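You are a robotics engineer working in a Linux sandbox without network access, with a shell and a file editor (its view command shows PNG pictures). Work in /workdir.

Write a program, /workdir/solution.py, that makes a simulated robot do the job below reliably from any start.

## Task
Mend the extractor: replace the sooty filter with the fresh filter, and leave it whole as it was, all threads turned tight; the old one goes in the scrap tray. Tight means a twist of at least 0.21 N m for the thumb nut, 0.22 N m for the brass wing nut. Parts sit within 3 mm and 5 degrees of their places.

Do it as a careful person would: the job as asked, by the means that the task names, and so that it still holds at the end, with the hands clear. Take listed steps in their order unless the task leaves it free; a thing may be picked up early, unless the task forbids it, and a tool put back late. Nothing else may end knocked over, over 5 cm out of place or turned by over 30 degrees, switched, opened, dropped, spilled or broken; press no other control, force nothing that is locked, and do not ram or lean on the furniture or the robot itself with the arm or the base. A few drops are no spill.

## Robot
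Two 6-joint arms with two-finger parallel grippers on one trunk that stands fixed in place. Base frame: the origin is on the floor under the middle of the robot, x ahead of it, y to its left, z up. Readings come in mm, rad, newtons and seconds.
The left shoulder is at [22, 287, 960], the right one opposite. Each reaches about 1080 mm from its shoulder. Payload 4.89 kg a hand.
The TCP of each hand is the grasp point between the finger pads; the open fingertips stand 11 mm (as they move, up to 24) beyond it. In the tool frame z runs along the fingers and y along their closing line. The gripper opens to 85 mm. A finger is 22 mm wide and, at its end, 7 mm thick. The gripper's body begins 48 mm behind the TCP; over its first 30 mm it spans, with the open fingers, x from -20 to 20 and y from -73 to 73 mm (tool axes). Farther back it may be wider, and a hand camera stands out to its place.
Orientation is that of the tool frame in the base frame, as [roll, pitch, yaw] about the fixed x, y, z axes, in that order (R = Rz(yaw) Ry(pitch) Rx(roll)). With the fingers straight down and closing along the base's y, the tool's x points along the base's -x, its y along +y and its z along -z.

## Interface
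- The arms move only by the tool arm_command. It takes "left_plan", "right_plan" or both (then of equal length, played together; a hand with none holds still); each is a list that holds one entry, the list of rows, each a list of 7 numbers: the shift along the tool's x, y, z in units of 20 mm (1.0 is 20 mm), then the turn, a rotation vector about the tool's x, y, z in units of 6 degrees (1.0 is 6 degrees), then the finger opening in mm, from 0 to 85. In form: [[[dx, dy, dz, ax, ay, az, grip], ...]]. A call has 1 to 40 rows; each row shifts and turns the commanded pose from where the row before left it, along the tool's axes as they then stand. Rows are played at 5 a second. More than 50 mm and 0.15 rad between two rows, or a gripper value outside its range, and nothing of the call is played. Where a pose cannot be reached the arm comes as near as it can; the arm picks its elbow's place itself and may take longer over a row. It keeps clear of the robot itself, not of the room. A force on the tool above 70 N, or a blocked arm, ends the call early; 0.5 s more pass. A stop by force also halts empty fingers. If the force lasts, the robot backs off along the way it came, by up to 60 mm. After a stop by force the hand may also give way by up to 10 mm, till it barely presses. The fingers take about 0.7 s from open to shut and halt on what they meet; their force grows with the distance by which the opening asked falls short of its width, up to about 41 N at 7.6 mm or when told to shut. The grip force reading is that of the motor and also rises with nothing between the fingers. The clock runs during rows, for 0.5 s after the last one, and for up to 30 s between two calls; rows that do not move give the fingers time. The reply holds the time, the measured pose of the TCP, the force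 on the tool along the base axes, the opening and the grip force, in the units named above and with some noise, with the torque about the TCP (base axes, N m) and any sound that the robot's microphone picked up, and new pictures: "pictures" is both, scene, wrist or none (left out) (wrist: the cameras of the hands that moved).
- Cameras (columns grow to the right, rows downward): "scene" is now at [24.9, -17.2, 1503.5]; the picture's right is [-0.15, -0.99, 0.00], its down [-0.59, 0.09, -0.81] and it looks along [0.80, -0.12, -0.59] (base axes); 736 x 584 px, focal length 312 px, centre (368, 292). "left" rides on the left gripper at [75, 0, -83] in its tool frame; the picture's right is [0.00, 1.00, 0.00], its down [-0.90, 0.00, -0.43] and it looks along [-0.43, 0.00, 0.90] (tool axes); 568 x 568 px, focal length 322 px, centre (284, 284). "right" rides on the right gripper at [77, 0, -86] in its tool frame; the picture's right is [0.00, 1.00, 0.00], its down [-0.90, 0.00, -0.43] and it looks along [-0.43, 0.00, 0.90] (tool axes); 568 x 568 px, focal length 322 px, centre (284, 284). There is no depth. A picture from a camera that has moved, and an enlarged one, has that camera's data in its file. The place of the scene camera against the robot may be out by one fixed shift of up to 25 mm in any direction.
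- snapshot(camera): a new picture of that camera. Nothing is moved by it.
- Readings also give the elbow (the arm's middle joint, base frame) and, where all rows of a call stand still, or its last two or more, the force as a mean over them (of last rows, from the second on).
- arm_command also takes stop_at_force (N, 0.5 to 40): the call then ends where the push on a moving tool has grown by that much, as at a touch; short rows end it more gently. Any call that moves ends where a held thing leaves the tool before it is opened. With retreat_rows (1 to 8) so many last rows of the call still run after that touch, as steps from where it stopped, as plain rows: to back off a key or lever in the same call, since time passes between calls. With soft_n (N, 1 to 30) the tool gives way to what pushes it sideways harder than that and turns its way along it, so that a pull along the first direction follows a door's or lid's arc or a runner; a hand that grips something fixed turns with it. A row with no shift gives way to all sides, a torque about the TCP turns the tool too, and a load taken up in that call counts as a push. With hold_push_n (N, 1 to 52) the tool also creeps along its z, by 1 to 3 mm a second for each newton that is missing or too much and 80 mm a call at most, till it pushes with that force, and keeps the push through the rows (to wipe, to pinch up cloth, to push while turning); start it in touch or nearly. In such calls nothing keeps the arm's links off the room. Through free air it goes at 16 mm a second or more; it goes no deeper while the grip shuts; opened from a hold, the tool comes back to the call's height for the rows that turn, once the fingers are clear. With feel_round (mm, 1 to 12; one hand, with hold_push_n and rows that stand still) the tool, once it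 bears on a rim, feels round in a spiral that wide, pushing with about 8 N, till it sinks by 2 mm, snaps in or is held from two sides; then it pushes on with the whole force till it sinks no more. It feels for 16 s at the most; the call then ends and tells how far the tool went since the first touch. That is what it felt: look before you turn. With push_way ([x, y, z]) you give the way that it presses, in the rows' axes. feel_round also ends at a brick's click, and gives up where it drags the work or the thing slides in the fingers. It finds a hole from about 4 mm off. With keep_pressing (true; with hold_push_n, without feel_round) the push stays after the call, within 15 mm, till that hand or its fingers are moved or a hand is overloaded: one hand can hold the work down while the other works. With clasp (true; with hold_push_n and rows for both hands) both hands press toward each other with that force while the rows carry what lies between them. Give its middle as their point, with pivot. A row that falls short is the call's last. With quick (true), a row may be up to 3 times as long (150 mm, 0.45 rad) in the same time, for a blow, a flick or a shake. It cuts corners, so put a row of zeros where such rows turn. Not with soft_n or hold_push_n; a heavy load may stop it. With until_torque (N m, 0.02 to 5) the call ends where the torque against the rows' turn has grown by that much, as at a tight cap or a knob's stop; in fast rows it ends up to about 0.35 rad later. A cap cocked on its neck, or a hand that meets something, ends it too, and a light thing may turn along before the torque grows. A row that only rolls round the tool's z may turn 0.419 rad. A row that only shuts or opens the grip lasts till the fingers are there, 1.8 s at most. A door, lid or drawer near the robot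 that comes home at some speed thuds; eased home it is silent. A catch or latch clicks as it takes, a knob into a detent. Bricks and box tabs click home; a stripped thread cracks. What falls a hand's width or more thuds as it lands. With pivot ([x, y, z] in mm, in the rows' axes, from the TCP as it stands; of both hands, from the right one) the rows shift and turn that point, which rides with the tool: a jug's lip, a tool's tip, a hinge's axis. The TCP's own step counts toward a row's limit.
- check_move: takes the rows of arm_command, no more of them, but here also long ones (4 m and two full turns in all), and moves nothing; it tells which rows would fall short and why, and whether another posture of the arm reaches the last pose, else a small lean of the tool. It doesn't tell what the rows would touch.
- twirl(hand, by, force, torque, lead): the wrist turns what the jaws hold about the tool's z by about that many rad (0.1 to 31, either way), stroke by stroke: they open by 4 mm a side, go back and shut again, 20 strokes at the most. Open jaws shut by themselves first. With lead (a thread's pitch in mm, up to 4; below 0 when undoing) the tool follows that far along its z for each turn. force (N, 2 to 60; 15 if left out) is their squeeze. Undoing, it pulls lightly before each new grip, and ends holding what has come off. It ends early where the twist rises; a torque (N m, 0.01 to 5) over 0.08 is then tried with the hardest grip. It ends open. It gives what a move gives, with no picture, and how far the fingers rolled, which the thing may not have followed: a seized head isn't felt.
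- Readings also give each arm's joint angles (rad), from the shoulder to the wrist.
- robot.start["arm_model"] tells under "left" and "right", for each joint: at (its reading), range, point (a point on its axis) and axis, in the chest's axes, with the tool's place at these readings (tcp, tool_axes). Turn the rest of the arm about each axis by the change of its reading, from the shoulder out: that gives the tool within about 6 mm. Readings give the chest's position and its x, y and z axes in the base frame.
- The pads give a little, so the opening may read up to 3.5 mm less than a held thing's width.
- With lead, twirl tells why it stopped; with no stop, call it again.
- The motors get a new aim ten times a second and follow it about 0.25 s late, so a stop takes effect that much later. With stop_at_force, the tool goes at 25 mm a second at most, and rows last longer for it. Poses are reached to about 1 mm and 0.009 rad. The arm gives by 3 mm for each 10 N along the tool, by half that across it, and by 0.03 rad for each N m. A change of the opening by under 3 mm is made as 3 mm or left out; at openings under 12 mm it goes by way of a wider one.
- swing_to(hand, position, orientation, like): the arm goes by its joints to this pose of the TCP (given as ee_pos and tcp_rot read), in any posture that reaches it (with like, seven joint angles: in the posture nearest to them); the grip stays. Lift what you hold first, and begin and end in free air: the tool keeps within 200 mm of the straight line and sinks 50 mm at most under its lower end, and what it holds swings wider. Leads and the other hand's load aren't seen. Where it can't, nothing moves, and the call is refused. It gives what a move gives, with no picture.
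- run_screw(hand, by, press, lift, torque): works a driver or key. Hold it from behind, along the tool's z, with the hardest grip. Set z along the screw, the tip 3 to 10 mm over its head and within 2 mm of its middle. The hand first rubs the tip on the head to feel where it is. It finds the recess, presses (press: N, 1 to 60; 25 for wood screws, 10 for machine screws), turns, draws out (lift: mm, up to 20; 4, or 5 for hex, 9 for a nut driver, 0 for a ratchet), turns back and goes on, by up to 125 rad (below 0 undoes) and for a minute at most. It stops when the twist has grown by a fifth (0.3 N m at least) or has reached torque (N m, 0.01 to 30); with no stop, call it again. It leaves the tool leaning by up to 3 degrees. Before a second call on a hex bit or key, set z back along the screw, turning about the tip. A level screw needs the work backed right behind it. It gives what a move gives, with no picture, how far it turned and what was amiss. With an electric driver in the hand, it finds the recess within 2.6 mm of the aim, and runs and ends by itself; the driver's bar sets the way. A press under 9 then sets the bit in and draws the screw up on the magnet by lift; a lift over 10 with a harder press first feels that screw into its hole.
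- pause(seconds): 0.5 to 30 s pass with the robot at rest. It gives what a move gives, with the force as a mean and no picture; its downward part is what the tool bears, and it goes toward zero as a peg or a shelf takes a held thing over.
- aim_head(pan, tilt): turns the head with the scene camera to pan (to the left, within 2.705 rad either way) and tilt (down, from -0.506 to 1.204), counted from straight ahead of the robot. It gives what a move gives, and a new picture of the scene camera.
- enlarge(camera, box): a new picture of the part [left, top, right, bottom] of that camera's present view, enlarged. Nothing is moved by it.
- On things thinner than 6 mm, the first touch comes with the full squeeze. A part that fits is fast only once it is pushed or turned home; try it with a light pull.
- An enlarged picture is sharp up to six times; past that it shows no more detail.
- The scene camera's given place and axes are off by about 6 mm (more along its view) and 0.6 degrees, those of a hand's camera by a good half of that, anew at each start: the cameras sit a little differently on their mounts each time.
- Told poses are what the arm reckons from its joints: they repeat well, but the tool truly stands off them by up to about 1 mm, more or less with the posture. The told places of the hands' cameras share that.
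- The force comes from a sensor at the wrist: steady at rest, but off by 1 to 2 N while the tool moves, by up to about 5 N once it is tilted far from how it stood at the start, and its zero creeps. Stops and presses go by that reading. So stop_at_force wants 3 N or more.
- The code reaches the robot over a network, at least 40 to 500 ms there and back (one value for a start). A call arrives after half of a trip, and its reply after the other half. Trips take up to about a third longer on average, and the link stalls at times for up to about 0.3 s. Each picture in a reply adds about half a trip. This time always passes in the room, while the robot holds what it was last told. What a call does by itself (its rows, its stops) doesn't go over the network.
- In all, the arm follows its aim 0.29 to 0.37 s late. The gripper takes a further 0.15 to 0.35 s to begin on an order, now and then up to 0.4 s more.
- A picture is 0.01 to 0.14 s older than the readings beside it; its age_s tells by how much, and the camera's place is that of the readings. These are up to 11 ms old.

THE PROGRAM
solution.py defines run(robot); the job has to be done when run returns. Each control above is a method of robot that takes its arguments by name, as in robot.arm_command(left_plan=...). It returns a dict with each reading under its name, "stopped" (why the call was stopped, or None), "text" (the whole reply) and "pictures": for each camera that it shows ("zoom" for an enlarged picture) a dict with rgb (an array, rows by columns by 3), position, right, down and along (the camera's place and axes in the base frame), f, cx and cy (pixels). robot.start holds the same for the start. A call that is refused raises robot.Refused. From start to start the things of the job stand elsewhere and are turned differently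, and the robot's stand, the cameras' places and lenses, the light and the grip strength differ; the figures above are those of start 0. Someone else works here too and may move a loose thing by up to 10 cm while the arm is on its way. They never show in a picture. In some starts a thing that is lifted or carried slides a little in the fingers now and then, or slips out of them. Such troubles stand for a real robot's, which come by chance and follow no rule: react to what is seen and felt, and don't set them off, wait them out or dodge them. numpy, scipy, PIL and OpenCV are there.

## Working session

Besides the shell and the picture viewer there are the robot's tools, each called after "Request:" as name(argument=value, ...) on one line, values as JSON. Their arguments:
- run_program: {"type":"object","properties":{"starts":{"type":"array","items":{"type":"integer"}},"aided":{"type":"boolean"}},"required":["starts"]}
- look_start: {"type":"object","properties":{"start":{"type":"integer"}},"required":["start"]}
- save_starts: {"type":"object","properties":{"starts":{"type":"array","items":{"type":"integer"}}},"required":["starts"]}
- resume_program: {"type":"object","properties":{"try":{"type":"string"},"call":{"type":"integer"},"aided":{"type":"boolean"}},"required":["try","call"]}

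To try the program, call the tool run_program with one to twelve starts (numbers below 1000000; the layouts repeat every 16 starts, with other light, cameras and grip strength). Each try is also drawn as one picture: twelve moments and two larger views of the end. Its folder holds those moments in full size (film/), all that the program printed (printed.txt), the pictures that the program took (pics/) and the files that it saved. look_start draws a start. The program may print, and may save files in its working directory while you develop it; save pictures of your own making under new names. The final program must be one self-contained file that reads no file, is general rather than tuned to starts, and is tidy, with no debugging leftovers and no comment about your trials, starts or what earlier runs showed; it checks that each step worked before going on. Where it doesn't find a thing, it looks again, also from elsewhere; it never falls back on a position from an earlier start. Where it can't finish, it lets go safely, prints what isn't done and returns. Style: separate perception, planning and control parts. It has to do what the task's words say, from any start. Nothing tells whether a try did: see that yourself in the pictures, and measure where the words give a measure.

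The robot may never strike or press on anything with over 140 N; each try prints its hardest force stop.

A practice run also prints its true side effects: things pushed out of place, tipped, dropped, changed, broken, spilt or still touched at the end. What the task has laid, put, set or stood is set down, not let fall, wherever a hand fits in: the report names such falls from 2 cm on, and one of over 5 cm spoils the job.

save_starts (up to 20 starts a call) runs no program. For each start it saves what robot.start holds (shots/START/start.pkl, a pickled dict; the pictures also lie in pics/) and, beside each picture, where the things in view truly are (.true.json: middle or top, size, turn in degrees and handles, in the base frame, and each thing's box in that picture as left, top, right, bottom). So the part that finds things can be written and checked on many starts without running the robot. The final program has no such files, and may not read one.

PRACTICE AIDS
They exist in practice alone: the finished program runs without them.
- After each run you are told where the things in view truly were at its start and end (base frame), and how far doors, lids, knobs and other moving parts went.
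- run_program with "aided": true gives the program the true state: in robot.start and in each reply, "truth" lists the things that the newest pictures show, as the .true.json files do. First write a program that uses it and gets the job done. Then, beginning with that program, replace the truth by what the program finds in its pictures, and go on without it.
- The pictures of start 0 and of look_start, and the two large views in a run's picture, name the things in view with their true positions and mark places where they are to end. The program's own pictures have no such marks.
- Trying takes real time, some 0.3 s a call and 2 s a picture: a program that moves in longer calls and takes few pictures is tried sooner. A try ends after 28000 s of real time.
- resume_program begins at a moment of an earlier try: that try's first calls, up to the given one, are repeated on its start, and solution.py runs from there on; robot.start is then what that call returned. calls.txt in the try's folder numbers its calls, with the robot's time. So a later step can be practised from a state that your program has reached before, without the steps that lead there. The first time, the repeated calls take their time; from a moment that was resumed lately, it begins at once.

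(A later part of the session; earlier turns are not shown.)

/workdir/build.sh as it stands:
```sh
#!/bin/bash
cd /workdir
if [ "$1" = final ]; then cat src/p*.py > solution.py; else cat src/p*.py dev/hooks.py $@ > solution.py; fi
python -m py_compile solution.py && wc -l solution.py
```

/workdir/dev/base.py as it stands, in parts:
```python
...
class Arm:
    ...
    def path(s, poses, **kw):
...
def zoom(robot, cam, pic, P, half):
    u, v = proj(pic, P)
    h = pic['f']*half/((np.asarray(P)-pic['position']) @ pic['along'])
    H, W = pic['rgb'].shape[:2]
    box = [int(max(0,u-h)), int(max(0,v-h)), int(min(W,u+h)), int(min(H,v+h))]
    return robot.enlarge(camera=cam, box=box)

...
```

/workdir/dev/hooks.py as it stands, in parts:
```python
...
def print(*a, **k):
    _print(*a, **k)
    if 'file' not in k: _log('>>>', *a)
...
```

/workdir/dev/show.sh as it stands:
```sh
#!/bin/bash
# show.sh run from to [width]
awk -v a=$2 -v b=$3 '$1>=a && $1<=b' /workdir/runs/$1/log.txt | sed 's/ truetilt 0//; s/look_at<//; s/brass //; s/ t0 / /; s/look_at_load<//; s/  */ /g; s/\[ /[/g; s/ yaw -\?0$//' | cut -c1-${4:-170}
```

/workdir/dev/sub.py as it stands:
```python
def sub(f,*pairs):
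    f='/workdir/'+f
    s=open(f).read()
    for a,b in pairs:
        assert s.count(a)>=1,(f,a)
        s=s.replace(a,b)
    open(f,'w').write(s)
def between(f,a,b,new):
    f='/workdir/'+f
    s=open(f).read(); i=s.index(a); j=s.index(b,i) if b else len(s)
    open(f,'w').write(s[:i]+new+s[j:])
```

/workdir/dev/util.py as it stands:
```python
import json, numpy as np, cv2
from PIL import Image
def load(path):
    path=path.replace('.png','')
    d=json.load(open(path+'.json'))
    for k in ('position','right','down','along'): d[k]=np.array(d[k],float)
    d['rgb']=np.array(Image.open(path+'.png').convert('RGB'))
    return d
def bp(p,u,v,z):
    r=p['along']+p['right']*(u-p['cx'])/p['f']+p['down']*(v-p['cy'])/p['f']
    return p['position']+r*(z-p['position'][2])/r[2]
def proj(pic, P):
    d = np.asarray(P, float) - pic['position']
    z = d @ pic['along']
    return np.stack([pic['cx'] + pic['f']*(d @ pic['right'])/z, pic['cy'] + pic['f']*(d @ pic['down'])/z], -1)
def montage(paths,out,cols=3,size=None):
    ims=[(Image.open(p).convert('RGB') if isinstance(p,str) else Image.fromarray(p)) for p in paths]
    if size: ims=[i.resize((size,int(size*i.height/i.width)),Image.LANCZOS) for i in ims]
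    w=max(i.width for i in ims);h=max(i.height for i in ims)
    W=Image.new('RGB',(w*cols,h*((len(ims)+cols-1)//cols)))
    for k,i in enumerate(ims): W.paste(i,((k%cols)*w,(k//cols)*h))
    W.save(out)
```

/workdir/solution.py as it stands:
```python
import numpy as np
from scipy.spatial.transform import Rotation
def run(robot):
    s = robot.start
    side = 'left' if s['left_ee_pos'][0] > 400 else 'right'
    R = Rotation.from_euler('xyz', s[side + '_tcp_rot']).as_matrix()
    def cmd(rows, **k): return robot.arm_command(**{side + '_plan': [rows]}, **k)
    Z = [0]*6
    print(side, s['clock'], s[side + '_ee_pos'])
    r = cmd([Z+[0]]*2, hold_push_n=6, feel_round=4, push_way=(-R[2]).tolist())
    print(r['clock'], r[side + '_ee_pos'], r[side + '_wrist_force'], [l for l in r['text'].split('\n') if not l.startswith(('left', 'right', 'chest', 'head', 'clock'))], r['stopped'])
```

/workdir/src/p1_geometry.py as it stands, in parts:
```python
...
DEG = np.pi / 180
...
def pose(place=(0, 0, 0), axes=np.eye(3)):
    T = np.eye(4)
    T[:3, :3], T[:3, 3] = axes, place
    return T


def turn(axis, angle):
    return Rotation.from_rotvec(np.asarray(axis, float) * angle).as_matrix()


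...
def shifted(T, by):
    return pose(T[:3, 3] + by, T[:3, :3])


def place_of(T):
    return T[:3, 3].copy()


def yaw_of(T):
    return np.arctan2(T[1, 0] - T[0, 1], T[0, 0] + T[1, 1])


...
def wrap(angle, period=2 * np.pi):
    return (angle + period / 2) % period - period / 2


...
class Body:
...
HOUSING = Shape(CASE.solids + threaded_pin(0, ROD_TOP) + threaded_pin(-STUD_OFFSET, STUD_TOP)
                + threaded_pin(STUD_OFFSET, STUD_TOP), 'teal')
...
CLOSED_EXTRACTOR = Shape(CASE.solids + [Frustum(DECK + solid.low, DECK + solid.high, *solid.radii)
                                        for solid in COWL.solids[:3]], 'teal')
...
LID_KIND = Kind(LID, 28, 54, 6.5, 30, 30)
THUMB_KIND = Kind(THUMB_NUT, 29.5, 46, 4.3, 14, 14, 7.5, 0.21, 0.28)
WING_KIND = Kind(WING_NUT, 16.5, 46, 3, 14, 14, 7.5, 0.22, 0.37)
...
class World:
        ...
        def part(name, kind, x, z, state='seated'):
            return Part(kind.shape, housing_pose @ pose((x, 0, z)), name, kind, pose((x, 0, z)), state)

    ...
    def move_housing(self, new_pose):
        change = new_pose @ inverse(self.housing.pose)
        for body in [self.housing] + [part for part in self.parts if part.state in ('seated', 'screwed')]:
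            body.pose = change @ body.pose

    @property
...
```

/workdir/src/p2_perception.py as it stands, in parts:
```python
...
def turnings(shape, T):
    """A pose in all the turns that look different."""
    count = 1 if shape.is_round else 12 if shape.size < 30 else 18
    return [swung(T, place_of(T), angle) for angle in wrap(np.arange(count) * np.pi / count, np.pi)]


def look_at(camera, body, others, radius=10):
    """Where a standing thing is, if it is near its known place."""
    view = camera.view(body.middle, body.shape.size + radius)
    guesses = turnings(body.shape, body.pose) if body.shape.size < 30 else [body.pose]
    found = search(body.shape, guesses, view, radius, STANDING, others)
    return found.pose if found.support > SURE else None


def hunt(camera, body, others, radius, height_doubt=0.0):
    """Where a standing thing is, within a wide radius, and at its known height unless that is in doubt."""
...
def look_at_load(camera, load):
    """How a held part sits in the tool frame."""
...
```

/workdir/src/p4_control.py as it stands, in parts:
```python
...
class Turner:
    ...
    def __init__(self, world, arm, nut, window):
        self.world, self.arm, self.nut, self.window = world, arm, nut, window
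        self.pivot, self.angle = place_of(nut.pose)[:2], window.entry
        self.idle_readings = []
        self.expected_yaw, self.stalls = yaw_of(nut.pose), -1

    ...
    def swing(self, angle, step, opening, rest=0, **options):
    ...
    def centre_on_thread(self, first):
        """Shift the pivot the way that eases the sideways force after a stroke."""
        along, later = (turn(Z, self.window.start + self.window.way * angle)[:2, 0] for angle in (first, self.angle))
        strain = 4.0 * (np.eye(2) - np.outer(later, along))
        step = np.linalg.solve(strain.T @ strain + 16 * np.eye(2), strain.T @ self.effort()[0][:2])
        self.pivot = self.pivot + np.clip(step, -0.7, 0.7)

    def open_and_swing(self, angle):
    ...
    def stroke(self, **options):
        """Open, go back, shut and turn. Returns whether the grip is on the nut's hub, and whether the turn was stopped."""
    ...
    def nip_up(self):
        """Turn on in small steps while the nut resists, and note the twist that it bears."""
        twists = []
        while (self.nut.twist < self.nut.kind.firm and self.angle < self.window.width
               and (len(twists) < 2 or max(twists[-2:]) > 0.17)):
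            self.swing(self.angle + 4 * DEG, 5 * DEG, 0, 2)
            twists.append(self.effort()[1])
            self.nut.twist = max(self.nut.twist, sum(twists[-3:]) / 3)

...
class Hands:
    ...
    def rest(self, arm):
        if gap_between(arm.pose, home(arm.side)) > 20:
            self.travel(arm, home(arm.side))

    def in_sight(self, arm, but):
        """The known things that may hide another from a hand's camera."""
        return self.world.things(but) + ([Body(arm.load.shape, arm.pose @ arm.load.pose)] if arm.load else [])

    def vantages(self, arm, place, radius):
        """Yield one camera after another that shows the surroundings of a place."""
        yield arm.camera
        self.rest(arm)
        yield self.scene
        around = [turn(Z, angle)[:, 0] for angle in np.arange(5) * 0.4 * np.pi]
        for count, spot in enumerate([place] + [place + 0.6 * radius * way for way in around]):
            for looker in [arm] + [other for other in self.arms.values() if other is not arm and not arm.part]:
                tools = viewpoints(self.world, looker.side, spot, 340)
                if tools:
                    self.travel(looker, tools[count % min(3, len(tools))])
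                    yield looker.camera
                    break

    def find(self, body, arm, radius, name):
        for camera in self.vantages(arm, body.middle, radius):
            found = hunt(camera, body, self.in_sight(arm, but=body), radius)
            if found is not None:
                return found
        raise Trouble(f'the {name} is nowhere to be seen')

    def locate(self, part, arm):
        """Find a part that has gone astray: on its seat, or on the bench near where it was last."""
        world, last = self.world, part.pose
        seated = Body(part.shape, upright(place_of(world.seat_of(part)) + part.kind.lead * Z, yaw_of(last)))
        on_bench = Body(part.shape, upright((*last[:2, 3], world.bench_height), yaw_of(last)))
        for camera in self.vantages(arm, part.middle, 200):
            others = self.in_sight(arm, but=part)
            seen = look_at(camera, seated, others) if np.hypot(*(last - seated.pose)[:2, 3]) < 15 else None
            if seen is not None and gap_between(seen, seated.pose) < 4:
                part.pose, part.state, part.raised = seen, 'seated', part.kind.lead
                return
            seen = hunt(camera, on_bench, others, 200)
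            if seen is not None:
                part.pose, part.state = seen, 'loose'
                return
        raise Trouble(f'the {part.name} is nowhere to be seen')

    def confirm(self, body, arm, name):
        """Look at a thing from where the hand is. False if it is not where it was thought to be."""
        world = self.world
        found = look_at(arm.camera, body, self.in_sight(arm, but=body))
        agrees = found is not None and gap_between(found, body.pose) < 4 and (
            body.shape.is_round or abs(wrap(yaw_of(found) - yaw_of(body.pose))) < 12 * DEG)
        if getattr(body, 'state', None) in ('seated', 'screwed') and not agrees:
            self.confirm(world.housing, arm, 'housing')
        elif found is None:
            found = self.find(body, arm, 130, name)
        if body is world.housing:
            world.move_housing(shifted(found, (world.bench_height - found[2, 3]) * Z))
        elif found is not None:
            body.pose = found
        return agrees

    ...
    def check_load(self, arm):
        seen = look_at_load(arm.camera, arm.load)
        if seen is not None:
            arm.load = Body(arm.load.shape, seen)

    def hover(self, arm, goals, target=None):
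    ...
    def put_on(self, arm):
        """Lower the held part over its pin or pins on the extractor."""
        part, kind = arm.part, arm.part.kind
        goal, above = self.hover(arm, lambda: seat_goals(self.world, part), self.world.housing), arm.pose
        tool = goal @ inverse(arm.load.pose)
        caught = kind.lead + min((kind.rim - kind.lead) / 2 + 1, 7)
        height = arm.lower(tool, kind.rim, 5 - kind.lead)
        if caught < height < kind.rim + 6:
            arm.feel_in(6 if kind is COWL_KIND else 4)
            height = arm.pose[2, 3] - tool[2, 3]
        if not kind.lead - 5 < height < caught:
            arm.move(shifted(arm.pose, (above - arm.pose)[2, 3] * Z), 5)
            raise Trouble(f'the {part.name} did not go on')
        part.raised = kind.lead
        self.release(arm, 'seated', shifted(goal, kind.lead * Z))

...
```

```bash
cd /workdir && python - <<'EOF'
import sys; sys.path.insert(0,'dev')
from sub import *
sub('src/p4_control.py',
("""        self.pivot, self.angle = place_of(nut.pose)[:2], window.entry
""","""        self.pivot, self.angle = place_of(nut.pose)[:2], window.entry
"""),
('''        """Shift the pivot the way that eases the sideways force after a stroke."""''',
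 '''        """Shift the pivot the way that eases the sideways force after a stroke, but not so far as to drag the work."""'''),
("""        self.pivot = self.pivot + np.clip(step, -0.7, 0.7)
""","""        offset = self.pivot + np.clip(step, -0.7, 0.7) - self.nut.pose[:2, 3]
        self.pivot = self.nut.pose[:2, 3] + offset / max(np.linalg.norm(offset) / 1.5, 1)
"""),
("self.swing(self.angle + 4 * DEG, 5 * DEG, 0, 2)", "self.swing(self.angle + 4 * DEG, 5 * DEG, 0)"),
('''    def vantages(self, arm, place, radius):
        """Yield one camera after another that shows the surroundings of a place."""
        yield arm.camera
        self.rest(arm)
        yield self.scene
        around = [turn(Z, angle)[:, 0] for angle in np.arange(5) * 0.4 * np.pi]
''','''    def vantages(self, arm, body, radius):
        """Yield one camera after another that shows the surroundings of a thing's last known place."""
        yield arm.camera
        if body.shape.size > 40:
            self.rest(arm)
            yield self.scene
        place, around = body.middle, [turn(Z, angle)[:, 0] for angle in np.arange(5) * 0.4 * np.pi]
'''),
('''        for camera in self.vantages(arm, body.middle, radius):
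            found = hunt(camera, body, self.in_sight(arm, but=body), radius)
''','''        world, sought, riders = self.world, body, []
        if body is world.housing:
            riders = world.mounted_parts
            sought = Body(CLOSED_EXTRACTOR if world.cowl in riders else HOUSING, body.pose)
        for camera in self.vantages(arm, body, radius):
            found = hunt(camera, sought, [other for other in self.in_sight(arm, but=body) if other not in riders], radius)
'''),
("self.vantages(arm, part.middle, 200)", "self.vantages(arm, part, 200)"),
("if getattr(body, 'state', None) in ('seated', 'screwed') and not agrees:", "if body in world.mounted_parts and not agrees:"),
('''        seen = look_at_load(arm.camera, arm.load)
        if seen is not None:
            arm.load = Body(arm.load.shape, seen)
''','''        """See how the held part sits now. A small change is as likely to be an error of sight."""
        seen = look_at_load(arm.camera, arm.load)
        if seen is not None:
            change = place_of(seen) - place_of(arm.load.pose)
            arm.load = Body(arm.load.shape, shifted(seen, -change / 2) if np.linalg.norm(change) < 3 else seen)
'''),
("""        if caught < height < kind.rim + 6:
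""","""        if min(caught, 8) < height < kind.rim + 6:
"""),
)
sub('src/p1_geometry.py',
("""        for body in [self.housing] + [part for part in self.parts if part.state in ('seated', 'screwed')]:
            body.pose = change @ body.pose
""","""        for body in (self.housing, *self.mounted_parts):
            body.pose = change @ body.pose

    @property
    def mounted_parts(self):
        return [part for part in self.parts if part.state in ('seated', 'screwed')]
"""),
("14, 14, 7.5, 0.21, 0.28)","14, 14, 7.5, 0.21, 0.36)"))
sub('src/p2_perception.py',
("""    guesses = turnings(body.shape, body.pose) if body.shape.size < 30 else [body.pose]
""","""    guesses = [T for T in turnings(body.shape, body.pose)
               if body.shape.size < 30 or abs(wrap(yaw_of(T) - yaw_of(body.pose))) < 15 * DEG]
"""))
EOF
./build.sh
```

```text
1704 solution.py
```

Request:
run_program(starts=[3,7,4,14,11,1,2,10], aided=true)

```text
start 3: the program ran to its end; ended at 1842 s after 830 calls; force stops 0; side effects: none; picture: runs/034_start3/film.png
truly, at the start (base frame, mm): fresh filter middle [813.0, -158.0, 942.0], turned -70.0 degrees; intake cowl middle [769.0, 33.0, 1062.0], turned -45.0 degrees; brass wing nut middle [710.0, 92.0, 990.0], turned -45.0 degrees; brass wing nut middle [827.0, -26.0, 990.0], turned -45.0 degrees; fume scrap top [617.0, 185.0, 904.0], turned -45.0 degrees; scrap tray middle [617.0, 185.0, 915.0], turned -45.0 degrees
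truly, at the end (base frame, mm): fresh filter middle [769.0, 27.0, 1018.0], turned -56.0 degrees; intake cowl middle [769.0, 27.0, 1062.0], turned -46.0 degrees; brass wing nut middle [712.0, 87.0, 990.0], turned -29.0 degrees; brass wing nut middle [827.0, -34.0, 990.0], turned 76.0 degrees; sooty filter middle [615.0, 185.0, 946.0], turned -47.0 degrees; fume scrap top [617.0, 185.0, 904.0], turned -45.0 degrees
truly, parts that move: left workbench drawer slides from 0 (shut) to 415 (open) mm: 0 at the start, 0 to 0 on the way, 0 at the end
The thumb nut is tight: it bore 0.36 N m.
The left wing nut is tight: it bore 0.39 N m.
The right wing nut is tight: it bore 0.44 N m.
The filter is replaced and the extractor is closed.
END real 1196 pics 195

start 7: the program ran to its end; ended at 1793 s after 892 calls; force stops 0; side effects: none; picture: runs/034_start7/film.png
truly, at the start (base frame, mm): fresh filter middle [742.0, -46.0, 942.0], turned -119.0 degrees; intake cowl middle [769.0, 104.0, 1062.0], turned -45.0 degrees; brass wing nut middle [710.0, 162.0, 990.0], turned -45.0 degrees; brass wing nut middle [827.0, 45.0, 990.0], turned -45.0 degrees; fume scrap top [617.0, 256.0, 904.0], turned -45.0 degrees
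truly, at the end (base frame, mm): fresh filter middle [777.0, 100.0, 1018.0], turned -101.0 degrees; intake cowl middle [777.0, 98.0, 1062.0], turned -42.0 degrees; brass wing nut middle [716.0, 155.0, 990.0], turned -22.0 degrees; brass wing nut middle [839.0, 44.0, 996.0], turned 34.0 degrees; sooty filter middle [614.0, 256.0, 946.0], turned -31.0 degrees; fume scrap top [617.0, 256.0, 904.0], turned -45.0 degrees
truly, parts that move: left workbench drawer slides from 0 (shut) to 415 (open) mm: 0 at the start, 0 to 0 on the way, 0 at the end
The thumb nut is tight: it bore 0.38 N m.
The left wing nut is tight: it bore 0.41 N m.
Trying again: the right wing nut does not turn.
Trying again: the right wing nut does not turn.
Trying again: the right wing nut does not turn.
Trying again: the right wing nut does not turn.
Trying again: the right wing nut does not turn.
Stopped: the right wing nut does not turn. Not done: tighten the right wing nut.
END real 1147 pics 222

start 4: the program ran to its end; ended at 1866 s after 842 calls; force stops 0; side effects: none; picture: runs/034_start4/film.png
truly, at the start (base frame, mm): fresh filter middle [680.0, -147.0, 942.0], turned 133.0 degrees; intake cowl middle [769.0, 33.0, 1062.0], turned -45.0 degrees; brass wing nut middle [710.0, 92.0, 990.0], turned -45.0 degrees; brass wing nut middle [827.0, -26.0, 990.0], turned -45.0 degrees; fume scrap top [617.0, 185.0, 904.0], turned -45.0 degrees
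truly, at the end (base frame, mm): fresh filter middle [772.0, 27.0, 1018.0], turned 153.0 degrees; intake cowl middle [772.0, 27.0, 1062.0], turned -45.0 degrees; brass wing nut middle [713.0, 86.0, 990.0], turned -43.0 degrees; brass wing nut middle [831.0, -31.0, 990.0], turned 81.0 degrees; sooty filter middle [616.0, 184.0, 946.0], turned -48.0 degrees; fume scrap top [617.0, 185.0, 904.0], turned -45.0 degrees
truly, parts that move: left workbench drawer slides from 0 (shut) to 415 (open) mm: 0 at the start, 0 to 0 on the way, 0 at the end
The thumb nut is tight: it bore 0.42 N m.
The left wing nut is tight: it bore 0.41 N m.
Trying again: the right wing nut does not come tight.
Trying again: the right wing nut does not turn.
Trying again: no hand can turn the right wing nut.
Trying again: no hand can turn the right wing nut.
Trying again: no hand can turn the right wing nut.
Stopped: no hand can turn the right wing nut. Not done: tighten the right wing nut.
END real 1201 pics 200

start 14: the program ran to its end; ended at 1979 s after 845 calls; force stops 0; side effects: none; picture: runs/034_start14/film.png
truly, at the start (base frame, mm): fresh filter middle [925.0, -30.0, 942.0], turned 23.0 degrees; intake cowl middle [733.0, 68.0, 1062.0], turned -45.0 degrees; brass wing nut middle [675.0, 127.0, 990.0], turned -45.0 degrees; brass wing nut middle [792.0, 10.0, 990.0], turned -45.0 degrees; fume scrap top [581.0, 220.0, 904.0], turned -45.0 degrees
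truly, at the end (base frame, mm): fresh filter middle [736.0, 60.0, 1018.0], turned 37.0 degrees; intake cowl middle [736.0, 60.0, 1062.0], turned -46.0 degrees; brass wing nut middle [678.0, 120.0, 990.0], turned -8.0 degrees; brass wing nut middle [795.0, 2.0, 990.0], turned 90.0 degrees; sooty filter middle [581.0, 220.0, 946.0], turned -31.0 degrees; fume scrap top [581.0, 220.0, 904.0], turned -45.0 degrees
truly, parts that move: left workbench drawer slides from 0 (shut) to 415 (open) mm: 0 at the start, 0 to 0 on the way, 0 at the end
The thumb nut is tight: it bore 0.41 N m.
The left wing nut is tight: it bore 0.41 N m.
The right wing nut is tight: it bore 0.59 N m.
The filter is replaced and the extractor is closed.
END real 1256 pics 216

start 11: the program ran to its end; ended at 1306 s after 557 calls; force stops 0; side effects: fume cowl is still touched; picture: runs/034_start11/film.png
truly, at the start (base frame, mm): fresh filter middle [838.0, -161.0, 942.0], turned -118.0 degrees; intake cowl middle [769.0, 33.0, 1062.0], turned -45.0 degrees; brass wing nut middle [710.0, 92.0, 990.0], turned -45.0 degrees; brass wing nut middle [827.0, -25.0, 990.0], turned -45.0 degrees; fume scrap top [617.0, 185.0, 904.0], turned -45.0 degrees; scrap tray middle [617.0, 185.0, 915.0], turned -45.0 degrees
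truly, at the end (base frame, mm): fresh filter middle [771.0, 30.0, 1018.0], turned -104.0 degrees; filter lid middle [771.0, 30.0, 1069.0], turned -47.0 degrees; intake cowl middle [321.0, 450.0, 1177.0], turned -27.0 degrees; thumb nut middle [771.0, 29.0, 1086.0], turned 136.0 degrees; brass wing nut middle [699.0, -92.0, 910.0], turned -15.0 degrees; brass wing nut middle [685.0, -163.0, 910.0], turned 106.0 degrees; sooty filter middle [618.0, 186.0, 946.0], turned -46.0 degrees; fume scrap top [617.0, 185.0, 904.0], turned -45.0 degrees
truly, parts that move: left workbench drawer slides from 0 (shut) to 415 (open) mm: 0 at the start, 0 to 0 on the way, 0 at the end
The thumb nut is tight: it bore 0.36 N m.
Trying again: the cowl did not go on.
Trying again: the cowl did not go on.
Trying again: the cowl did not go on.
Trying again: the cowl did not go on.
Trying again: the cowl did not go on.
Stopped: the cowl did not go on. Not done: fit the cowl, fit the left wing nut, tighten the left wing nut, fit the right wing nut, tighten the right wing nut.
END real 819 pics 134

start 1: the program ran to its end; ended at 1905 s after 950 calls; force stops 0; side effects: none; picture: runs/034_start1/film.png
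truly, at the start (base frame, mm): fresh filter middle [642.0, -129.0, 942.0], turned -119.0 degrees; intake cowl middle [698.0, 33.0, 1062.0], turned -45.0 degrees; brass wing nut middle [639.0, 92.0, 990.0], turned -45.0 degrees; brass wing nut middle [757.0, -26.0, 990.0], turned -45.0 degrees; fume scrap top [546.0, 185.0, 904.0], turned -45.0 degrees; scrap tray middle [546.0, 185.0, 915.0], turned -45.0 degrees; extractor housing middle [698.0, 33.0, 995.0], turned -45.0 degrees
truly, at the end (base frame, mm): fresh filter middle [697.0, 33.0, 1018.0], turned -100.0 degrees; intake cowl middle [697.0, 33.0, 1062.0], turned -45.0 degrees; brass wing nut middle [639.0, 92.0, 990.0], turned -25.0 degrees; brass wing nut middle [756.0, -26.0, 990.0], turned -59.0 degrees; sooty filter middle [545.0, 185.0, 946.0], turned -45.0 degrees; fume scrap top [546.0, 185.0, 904.0], turned -45.0 degrees
truly, parts that move: left workbench drawer slides from 0 (shut) to 415 (open) mm: 0 at the start, 0 to 0 on the way, 0 at the end
The thumb nut is tight: it bore 0.38 N m.
Trying again: the cowl slipped out of the fingers.
The left wing nut is tight: it bore 0.39 N m.
Trying again: the right wing nut does not turn.
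Trying again: the right wing nut does not turn.
Trying again: the right wing nut does not turn.
Trying again: the right wing nut does not turn.
Trying again: the right wing nut does not turn.
Stopped: the right wing nut does not turn. Not done: tighten the right wing nut.
END real 1245 pics 208

start 2: the program ran to its end; ended at 1521 s after 644 calls; force stops 0; side effects: none; picture: runs/034_start2/film.png
truly, at the start (base frame, mm): fresh filter middle [526.0, -155.0, 942.0], turned 43.0 degrees; intake cowl middle [627.0, 33.0, 1062.0], turned -45.0 degrees; brass wing nut middle [569.0, 92.0, 990.0], turned -45.0 degrees; brass wing nut middle [686.0, -26.0, 990.0], turned -45.0 degrees; fume scrap top [475.0, 185.0, 904.0], turned -45.0 degrees; scrap tray middle [475.0, 185.0, 915.0], turned -45.0 degrees; leaflet middle [715.0, 326.0, 1020.0], turned -45.0 degrees; extractor housing middle [627.0, 33.0, 995.0], turned -45.0 degrees
truly, at the end (base frame, mm): fresh filter middle [626.0, 32.0, 1018.0], turned 57.0 degrees; intake cowl middle [625.0, 32.0, 1062.0], turned -46.0 degrees; brass wing nut middle [568.0, 91.0, 990.0], turned -7.0 degrees; brass wing nut middle [685.0, -27.0, 990.0], turned -151.0 degrees; sooty filter middle [476.0, 185.0, 946.0], turned -30.0 degrees; fume scrap top [475.0, 185.0, 904.0], turned -45.0 degrees
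truly, parts that move: left workbench drawer slides from 0 (shut) to 415 (open) mm: 0 at the start, 0 to 0 on the way, 0 at the end
The thumb nut is tight: it bore 0.37 N m.
The left wing nut is tight: it bore 0.43 N m.
The right wing nut is tight: it bore 0.46 N m.
The filter is replaced and the extractor is closed.
END real 969 pics 151

start 10: the program ran to its end; ended at 1749 s after 695 calls; force stops 0; side effects: none; picture: runs/034_start10/film.png
truly, at the start (base frame, mm): fresh filter middle [574.0, -89.0, 942.0], turned 145.0 degrees; intake cowl middle [663.0, -2.0, 1062.0], turned -45.0 degrees; brass wing nut middle [604.0, 56.0, 990.0], turned -45.0 degrees; brass wing nut middle [721.0, -61.0, 990.0], turned -45.0 degrees; fume scrap top [511.0, 150.0, 904.0], turned -45.0 degrees; scrap tray middle [511.0, 150.0, 915.0], turned -45.0 degrees
truly, at the end (base frame, mm): fresh filter middle [662.0, -2.0, 1018.0], turned 155.0 degrees; intake cowl middle [663.0, -2.0, 1062.0], turned -45.0 degrees; brass wing nut middle [604.0, 56.0, 990.0], turned -40.0 degrees; brass wing nut middle [721.0, -62.0, 990.0], turned -162.0 degrees; sooty filter middle [512.0, 150.0, 946.0], turned -30.0 degrees; fume scrap top [511.0, 150.0, 904.0], turned -45.0 degrees
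truly, parts that move: left workbench drawer slides from 0 (shut) to 415 (open) mm: 0 at the start, 0 to 0 on the way, 0 at the end
The thumb nut is tight: it bore 0.39 N m.
The left wing nut is tight: it bore 0.37 N m.
The right wing nut is tight: it bore 0.57 N m.
The filter is replaced and the extractor is closed.
END real 1115 pics 165
```

```bash
cd /workdir && for s in 7 1; do t=$(grep "=== fit right wing" runs/034_start$s/log.txt | awk '{print $1}'); dev/show.sh 034_start$s $t 3000 150 | head -32; echo; done
```

```text
1373.3 #642 >>> The left wing nut is tight: it bore 0.41 N m.
1373.3 #642 === fit right wing nut real 901
1380.6 #643 travel left [350. 450. 1260.] h180 l-0 off 1.3
1387.0 #644 travel right [823. -196.5 974. ] h243 l30 off 0.3
1387.0 #645 confirm wing nut p153 sup 0.84 [838.5 -165.7 901. ] y-105 ERR [0.5 1.3 1.5]
1391.5 #648 approach wing nut p154 sup 0.85 [838.2 -165.7 901.3] y-105 ERR [0.2 1.3 1.8]
1403.0 #652 travel right [829.7 33.7 1039.8] h278 l30 off 1.2
1403.0 #653 confirm extractor housing p155 sup 0.67 [769.1 101.6 901.4] y-45 ERR [-0.9 1.6 1.9]
1403.0 #654 check_load wing nut p156 sup 0.86 [829.9 41.8 1008.4] y-69 t1 ERR [0.8 0.8 0.9] yaw -0 truetilt 1
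1408.5 #657 lower -> 6.5 lat [0.3 -0.2] w 16.5
1412.2 #660 release wing nut p157 sup 0.82 [828.8 41.6 989. ] y-68 ERR [0.8 0.6 1.5]
1412.2 #660 === tighten right wing nut real 922
1424.0 #662 travel right [815.7 -19.8 1035.6] h78 l-63 off 0.7
1424.0 #663 confirm wing nut p158 sup 0.82 [828.2 41.7 987.8] y-68 ERR [0.2 0.7 0.3]
1428.3 #666 approach wing nut p159 sup 0.83 [828.3 41.8 987.4] y-68 ERR [0.3 0.8 -0.1]
1428.3 #666 window right start 110 W 62 [824.5 23.5 1011.2] h77 l-63
1436.8 #670 stroke h7.5 a62 w16.8 F [8.1 3.9 -0.7] tw 0.07 piv [829. 41.6] st 0 p160 sup 0.85 y-68 z987.0 ERR [0.3 0.9 -0.5]
1443.8 #674 stroke h7.3 a62 w15.5 F [-0.3 -0.6 1.8] tw 0.08 piv [828.9 41.6] st 0 p161 sup 0.83 y-129 z987.3 ERR [-0.4 0.7 -0.2]
1449.5 #678 stroke h7.2 a62 w15.5 F [-1. -0.7 -0.3] tw -0.00 piv [828.9 41.7] st 0 p162 sup 0.52 y-146 z987.0 ERR [-0.3 0.8 -0.5] yaw 5
1457.6 #682 stroke h7.2 a62 w36.0 F [5.7 2. -0. ] tw -0.02 piv [829.6 41.5] st 1 p163 sup 0.52 y-148 z986.9 ERR [0.1 0.8 -0.6] yaw 3
1465.7 #686 stroke h7.0 a62 w15.5 F [3.5 0.7 1.6] tw 0.08 piv [829.7 41.4] st 0 p164 sup 0.79 y147 z986.8 ERR [-0.2 0.2 0.3] yaw -1
1472.4 #690 stroke h6.7 a62 w15.5 F [-0.1 -0.5 0.4] tw 0.05 piv [829.7 41.4] st 0 p165 sup 0.84 y67 z986.8 ERR [-0.1 0.6 0.3]
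1480.2 #694 stroke h6.6 a62 w36.0 F [3.2 1.7 1.4] tw -0.05 piv [829.7 41.5] st 0 p166 sup 0.50 y35 z986.1 ERR [0. 0.9 -0.4] yaw 6
1487.9 #698 stroke h6.4 a62 w15.5 F [4.9 1.8 -0.1] tw 0.04 piv [829.7 41.5] st 0 p167 sup 0.80 y-32 z986.2 ERR [0.1 0.7 -0.3]
1494.5 #702 stroke h6.1 a62 w12.8 F [-2.7 -4.4 2. ] tw 0.03 piv [829.5 41.4] st 0 p168 sup 0.51 y-121 z985.7 ERR [-0.8 0.8 -0.8] yaw -7
1500.8 #706 stroke h6.0 a62 w15.5 F [2. -2. 0.1] tw -0.01 piv [829.6 41.3] st 0 p169 sup 0.84 y-134 z986.0 ERR [-0.9 0.5 -0.5]
1508.6 #710 stroke h6.0 a62 w4.0 F [-4.2 -8.8 2.7] tw 0.01 piv [828.9 40.9] st 0 p170 sup 0.81 y-151 z985.3 ERR [-0.5 0.8 -0.2] yaw -1
1516.7 #714 stroke h5.7 a62 w4.0 F [-2.6 -8. 4.7] tw -0.02 piv [828.3 40.4] st 0 p171 sup 0.45 y-134 z985.3 ERR [-2.8 -2.2 -1.2] yaw -1
1523.8 #718 stroke h5.5 a62 w4.0 F [-2.2 -8.2 4.3] tw 0.00 piv [828. 40.4] st 0 p172 sup 0.45 y-152 z986.5 ERR [-1. -0.4 0. ] yaw -22
1530.5 #722 stroke h5.4 a62 w4.0 F [-2.4 -7.8 2.6] tw -0.02 piv [828. 40.4] st 0 p173 sup 0.82 y49 z985.5 ERR [-0.6 0.7 -1. ]
1537.3 #726 stroke h5.4 a62 w4.0 F [-2.2 -8.3 2.9] tw -0.07 piv [828. 40.4] st 1 p174 sup 0.80 y50 z985.6 ERR [0.3 0.7 -0.9]
1543.7 #730 stroke h5.4 a62 w4.0 F [-2.3 -6.6 3.6] tw -0.04 piv [828. 40.4] st 2 p175 sup 0.81 y47 z985.6 ERR [0.1 0.6 -0.9] yaw -1

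1354.5 #591 >>> The left wing nut is tight: it bore 0.39 N m.
1354.5 #591 === fit right wing nut real 886
1366.6 #592 travel left [350. 450. 1260.] h180 l-0 off 0.4
1372.3 #593 travel right [695.4 -269. 978.7] h196 l15 off 1.0
1372.3 #594 confirm wing nut p143 sup 0.80 [713.3 -263.6 901.4] y-151 ERR [1.3 -0.6 1.9] yaw 1
1376.7 #597 approach wing nut p144 sup 0.83 [713. -263.7 901.9] y-152 ERR [1. -0.7 2.4]
1391.8 #601 travel right [761.8 -29.7 1038.4] h323 l15 off 0.8
1391.8 #602 confirm extractor housing p145 sup 0.88 [697. 33.7 900.2] y-45 ERR [-1. 0.7 0.7]
1391.8 #603 check_load wing nut p146 sup 0.85 [756.3 -25.6 1008.4] y-25 t1 ERR [-0.6 0.4 0.9]
1397.4 #606 lower -> 7.7 lat [0.5 -0. ] w 16.5
1401.2 #609 release wing nut p147 sup 0.83 [757. -25.5 988.6] y-22 ERR [-0. 0.5 1.1]
1401.2 #609 === tighten right wing nut real 916
1404.8 #610 travel right [762.3 -44. 1066.3] h286 l15 off 0.8
1404.8 #611 confirm wing nut p148 sup 0.81 [756.6 -24.8 988.1] y-22 ERR [-0.4 1.2 0.6]
1409.2 #614 approach wing nut p149 sup 0.83 [756.7 -24.7 988.6] y-23 ERR [-0.3 1.3 1.1] yaw -1
1409.2 #614 window right start 348 W 90 [758.4 -30.8 1017.4] h286 l15
1418.1 #618 stroke h7.5 a90 w16.7 F [2.7 0.6 -0.6] tw 0.04 piv [757. -24.7] st 0 p150 sup 0.84 y-23 z988.7 ERR [-0.1 1.4 1.2] yaw -1
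1426.8 #622 stroke h7.2 a90 w36.1 F [1.8 -2.7 0.1] tw 0.05 piv [757. -25.1] st 0 p151 sup 0.83 y-113 z988.9 ERR [0.4 0.7 1.4]
1435.1 #626 stroke h6.9 a90 w16.7 F [1.9 1.1 0.3] tw 0.00 piv [757.3 -25.1] st 0 p152 sup 0.81 y158 z988.3 ERR [0.4 1.2 1.8]
1443.5 #630 stroke h6.6 a90 w36.1 F [-1. -3.2 0.7] tw 0.02 piv [757. -25.3] st 0 p153 sup 0.84 y67 z988.5 ERR [0.4 0.7 2. ]
1452.8 #634 stroke h6.3 a90 w16.7 F [2.3 1. -0.4] tw 0.02 piv [757.3 -25.4] st 0 p154 sup 0.81 y-22 z987.4 ERR [0.4 1.4 0.9]
1461.4 #638 stroke h5.9 a90 w36.1 F [-0.8 0.2 0.1] tw 0.03 piv [757.2 -25.3] st 0 p155 sup 0.83 y-113 z987.9 ERR [0.4 0.6 2.4]
1471.5 #642 stroke h5.6 a90 w16.7 F [-2. -3. 0.7] tw 0.04 piv [756.9 -25.5] st 0 p156 sup 0.81 y158 z986.8 ERR [0.4 1.2 1.3]
1480.2 #646 stroke h5.3 a90 w36.1 F [1.9 0.9 0.3] tw 0.00 piv [757.1 -25.5] st 0 p157 sup 0.85 y67 z987.1 ERR [0.1 0.6 1.6]
1488.8 #650 stroke h5.0 a90 w16.7 F [0.9 0.2 -0.2] tw 0.05 piv [757.2 -25.5] st 0 p158 sup 0.81 y-22 z986.2 ERR [0.4 1.4 1.7]
1498.7 #654 stroke h4.7 a90 w36.1 F [-1.9 -0.1 0.6] tw 0.05 piv [757. -25.4] st 0 p159 sup 0.86 y-113 z986.4 ERR [0.4 0.6 1.9]
1507.3 #658 stroke h4.4 a90 w16.7 F [2.4 0.7 0.3] tw 0.02 piv [757.3 -25.5] st 0 p160 sup 0.82 y157 z985.7 ERR [0.4 1.6 1.2] yaw -1
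1516.1 #662 stroke h4.1 a90 w36.1 F [-2.1 0.2 0.2] tw -0.02 piv [757.1 -25.4] st 0 p161 sup 0.86 y67 z985.8 ERR [0.5 0.5 1.3]
1524.4 #666 stroke h3.8 a90 w16.7 F [1.2 0.6 -0.1] tw 0.03 piv [757.2 -25.4] st 0 p162 sup 0.81 y-22 z985.2 ERR [0.7 1.1 1.7]
1533.0 #670 stroke h3.4 a90 w36.1 F [0. -0. 0.8] tw -0.00 piv [757.2 -25.4] st 0 p163 sup 0.86 y-112 z985.3 ERR [0.5 0.5 1.8]
1541.8 #674 stroke h3.1 a90 w16.7 F [-0.4 0.8 -0. ] tw 0.02 piv [757.3 -25.3] st 0 p164 sup 0.81 y158 z984.6 ERR [0.6 1.2 1.1]
1550.4 #678 stroke h2.8 a90 w36.1 F [-1.4 -3.5 0.6] tw 0.00 piv [756.9 -25.6] st 0 p165 sup 0.86 y67 z984.6 ERR [0.5 0.7 2.1]
```

```bash
cd /workdir && t=1550; dev/show.sh 034_start1 1551 1720 150 | head -24; ls runs/034_start7/pics | sed -n 168,176p; cat dev/lib.py | head -50
```

```text
1558.9 #682 stroke h2.5 a90 w16.7 F [1. 0.1 0.3] tw 0.06 piv [757. -25.6] st 0 p166 sup 0.82 y-22 z983.9 ERR [0.3 1.4 1.4]
1568.1 #686 stroke h2.2 a90 w36.1 F [-0.6 1.7 0.5] tw 0.00 piv [757.1 -25.4] st 0 p167 sup 0.84 y-113 z984.0 ERR [0.2 0.5 1.5]
1576.8 #690 stroke h1.9 a90 w16.7 F [0.8 -0. 0.3] tw 0.05 piv [757.1 -25.4] st 0 p168 sup 0.80 y158 z983.5 ERR [0.6 0.8 2. ]
1585.5 #694 stroke h1.6 a90 w36.1 F [-0.3 -0. 3.1] tw 0.03 piv [757.1 -25.4] st 0 p169 sup 0.85 y67 z983.2 ERR [0.3 0.7 1.7]
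1594.1 #698 stroke h1.3 a90 w16.7 F [0.5 0.3 0.7] tw -0.00 piv [757.2 -25.4] st 0 p170 sup 0.80 y-22 z982.6 ERR [0.4 1.4 1.1]
1602.8 #702 stroke h0.9 a90 w36.1 F [2.4 0. 0.4] tw 0.00 piv [757.4 -25.5] st 0 p171 sup 0.83 y-112 z982.6 ERR [0.4 0.7 2.1]
1612.7 #706 stroke h0.6 a90 w16.5 F [-1.1 0.4 0.2] tw -0.02 piv [757.3 -25.5] st 0 p172 sup 0.80 y158 z982.0 ERR [0.3 1.2 1.5]
1623.5 #710 stroke h0.3 a90 w36.1 F [-0.9 0.3 0.4] tw 0.00 piv [757.2 -25.4] st 0 p173 sup 0.85 y67 z982.1 ERR [0.5 0.8 1.6]
1629.6 #714 stroke h0.0 a16 w16.5 STOP F [1. 0.3 0. ] tw -0.06 piv [757.2 -25.4] st 0 p174 sup 0.79 y-23 z981.3 ERR [0.3 1.3 1.8]
1631.4 #716 nips 20:0.17 24:0.16 -> 0.11
1636.6 #720 stroke h0.0 a10 w15.6 STOP F [-1.5 -0.5 -0. ] tw -0.31 piv [757.2 -25.4] st 0 p175 sup 0.85 y-42 z981.2 ERR [-0.4 0.5 1.7] yaw -1
1643.1 #727 nips 14:0.24 18:0.27 22:0.21 26:0.25 30:0.18 34:0.17 38:0.13 -> 0.24
1648.4 #731 stroke h0.0 a15 w16.1 STOP F [1.6 0.9 -0.3] tw -0.08 piv [757.2 -25.4] st 1 p176 sup 0.69 y-46 z981.5 ERR [-0.1 0.6 2. ] yaw 1
1653.8 #737 nips 19:0.31 23:0.25 27:0.20 31:0.19 35:0.13 39:0.08 -> 0.25
1659.1 #741 stroke h0.0 a17 w16.1 STOP F [0.4 1.2 0.2] tw -0.04 piv [757.2 -25.4] st 2 p177 sup 0.84 y-48 z981.6 ERR [-0.3 0.7 2.1]
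1663.7 #746 nips 21:0.30 25:0.26 29:0.24 33:0.17 37:0.16 -> 0.26
1665.6 #748 >>> Trying again: the right wing nut does not turn.
1672.5 #751 travel right [762. -43.2 1058.8] h286 l15 off 0.6
1672.5 #752 confirm wing nut p179 sup 0.83 [756.9 -25.1 981.2] y-49 ERR [-0.1 0.9 1.7]
1677.0 #755 approach wing nut p180 sup 0.85 [757.1 -25.1 981.4] y-49 ERR [0.1 0.9 1.9]
1677.0 #755 window right start 348 W 90 [759.1 -30.9 1010.4] h286 l15
1682.3 #759 stroke h0.0 a18 w16.1 STOP F [0.9 -0.2 -0.8] tw -0.08 piv [757.1 -25.1] st 0 p181 sup 0.84 y-49 z981.3 ERR [0.1 0.9 1.8]
1686.8 #764 nips 22:0.29 26:0.27 30:0.18 34:0.15 38:0.15 -> 0.26
1691.8 #768 stroke h0.0 a18 w16.1 STOP F [1.1 0.6 -0.2] tw -0.03 piv [757.1 -25.1] st 1 p182 sup 0.85 y-50 z981.4 ERR [0.6 0.5 1.9]
342_zoom.png
344_zoom.json
344_zoom.png
347_zoom.json
347_zoom.png
352_zoom.json
352_zoom.png
359_zoom.json
359_zoom.png
import sys, json, glob, os
sys.path.insert(0,'/workdir/dev')
for _f in sorted(glob.glob('/workdir/src/p*.py')): exec(compile(open(_f).read(),_f,'exec'))
from util import load, montage
np.set_printoptions(precision=2,suppress=True,linewidth=200)
def draw(view, bodies, others=(), img=None, col=(0,255,0), k=1):
    img=cv2.resize(view.rgb,None,fx=k,fy=k,interpolation=cv2.INTER_CUBIC) if img is None else img
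    for b in bodies:
        P,_=outline(b,view,others)
        for u,v in view.project(apply(b.pose,P))[0]*k: cv2.circle(img,(int((u-.5)*16),int((v-.5)*16)),14,col,-1,cv2.LINE_AA,4)
    return img
def desc(T): return '%s yaw %.1f tilt %.1f'%(T[:3,3].round(2),yaw_of(T)/DEG,tilt_of(T)/DEG)
import pickle
SH={'extractor housing':HOUSING,'intake cowl':COWL,'filter':FILTER,'filter lid':LID,'thumb nut':THUMB_NUT,'brass wing nut':WING_NUT,'scrap tray':TRAY,'pads':OPEN_PADS}
def fits(run):
    F=pickle.load(open(f'/workdir/runs/{run}/fits.pkl','rb'))
    pics=sorted(glob.glob(f'/workdir/runs/{run}/pics/*.json'))
    return F
def picture_of(run,f):
    """the saved picture whose told camera matches"""
    best=None
    for j in sorted(glob.glob(f'/workdir/runs/{run}/pics/*.json')):
        if 'true' in j: continue
        n=int(os.path.basename(j).split('_')[0])
        if n<=f['call']+f.get('skip',0): best=j
    return best[:-5]
```

```bash
cd /workdir && cat dev/util.py | head -40; python - <<'EOF'
import sys,glob; sys.path.insert(0,'dev')
import cv2, numpy as np
fs=sorted(glob.glob('runs/034_start7/pics/*zoom.png'))
fs=[f for f in fs if 690<=int(f.split('/')[-1].split('_')[0])<=722]
print(fs)
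ims=[cv2.resize(cv2.imread(f),(380,380)) for f in fs[:8]]
cv2.imwrite('/tmp/m.png',np.vstack([np.hstack(ims[:4]),np.hstack(ims[4:8])]))
EOF
```

```text
import json, numpy as np, cv2
from PIL import Image
def load(path):
    path=path.replace('.png','')
    d=json.load(open(path+'.json'))
    for k in ('position','right','down','along'): d[k]=np.array(d[k],float)
    d['rgb']=np.array(Image.open(path+'.png').convert('RGB'))
    return d
def bp(p,u,v,z):
    r=p['along']+p['right']*(u-p['cx'])/p['f']+p['down']*(v-p['cy'])/p['f']
    return p['position']+r*(z-p['position'][2])/r[2]
def proj(pic, P):
    d = np.asarray(P, float) - pic['position']
    z = d @ pic['along']
    return np.stack([pic['cx'] + pic['f']*(d @ pic['right'])/z, pic['cy'] + pic['f']*(d @ pic['down'])/z], -1)
def montage(paths,out,cols=3,size=None):
    ims=[(Image.open(p).convert('RGB') if isinstance(p,str) else Image.fromarray(p)) for p in paths]
    if size: ims=[i.resize((size,int(size*i.height/i.width)),Image.LANCZOS) for i in ims]
    w=max(i.width for i in ims);h=max(i.height for i in ims)
    W=Image.new('RGB',(w*cols,h*((len(ims)+cols-1)//cols)))
    for k,i in enumerate(ims): W.paste(i,((k%cols)*w,(k//cols)*h))
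    W.save(out)
['runs/034_start7/pics/690_zoom.png', 'runs/034_start7/pics/694_zoom.png', 'runs/034_start7/pics/706_zoom.png', 'runs/034_start7/pics/709_zoom.png', 'runs/034_start7/pics/715_zoom.png', 'runs/034_start7/pics/716_zoom.png', 'runs/034_start7/pics/722_zoom.png']Traceback (most recent call last):
  File "<stdin>", line 7, in <module>
    return _nx.concatenate(arrs, 0, dtype=dtype, casting=casting)
           ~~~~~~~~~~~~~~~^^^^^^^^^^^^^^^^^^^^^^^^^^^^^^^^^^^^^^^
ValueError: all the input array dimensions except for the concatenation axis must match exactly, but along dimension 1, the array at index 0 has size 1520 and the array at index 1 has size 1140
```

View /tmp/m.png

```text
The path /tmp/m.png does not exist. Please provide a valid path.
```

```bash
cd /workdir && cat > dev/pm.py <<'EOF'
import sys,glob; sys.path.insert(0,'/workdir/dev')
from util import montage
fs=sorted(glob.glob(f'/workdir/runs/{sys.argv[1]}/pics/*.png'),key=lambda f:int(f.split('/')[-1].split('_')[0]))
fs=[f for f in fs if not f.split('/')[-1].startswith('000_')]
sel=[fs[int(k)-1] for k in sys.argv[2].split(',')]
print(len(fs),[f.split('/')[-1] for f in sel])
montage(sel,'/tmp/m.png',cols=int(sys.argv[3]) if len(sys.argv)>3 else 3,size=int(sys.argv[4]) if len(sys.argv)>4 else 400)
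EOF
python dev/pm.py 034_start7 167,168,169,170,171,173
```

```text
222 ['759_zoom.png', '763_zoom.png', '767_zoom.png', '771_zoom.png', '775_zoom.png', '783_zoom.png']
```

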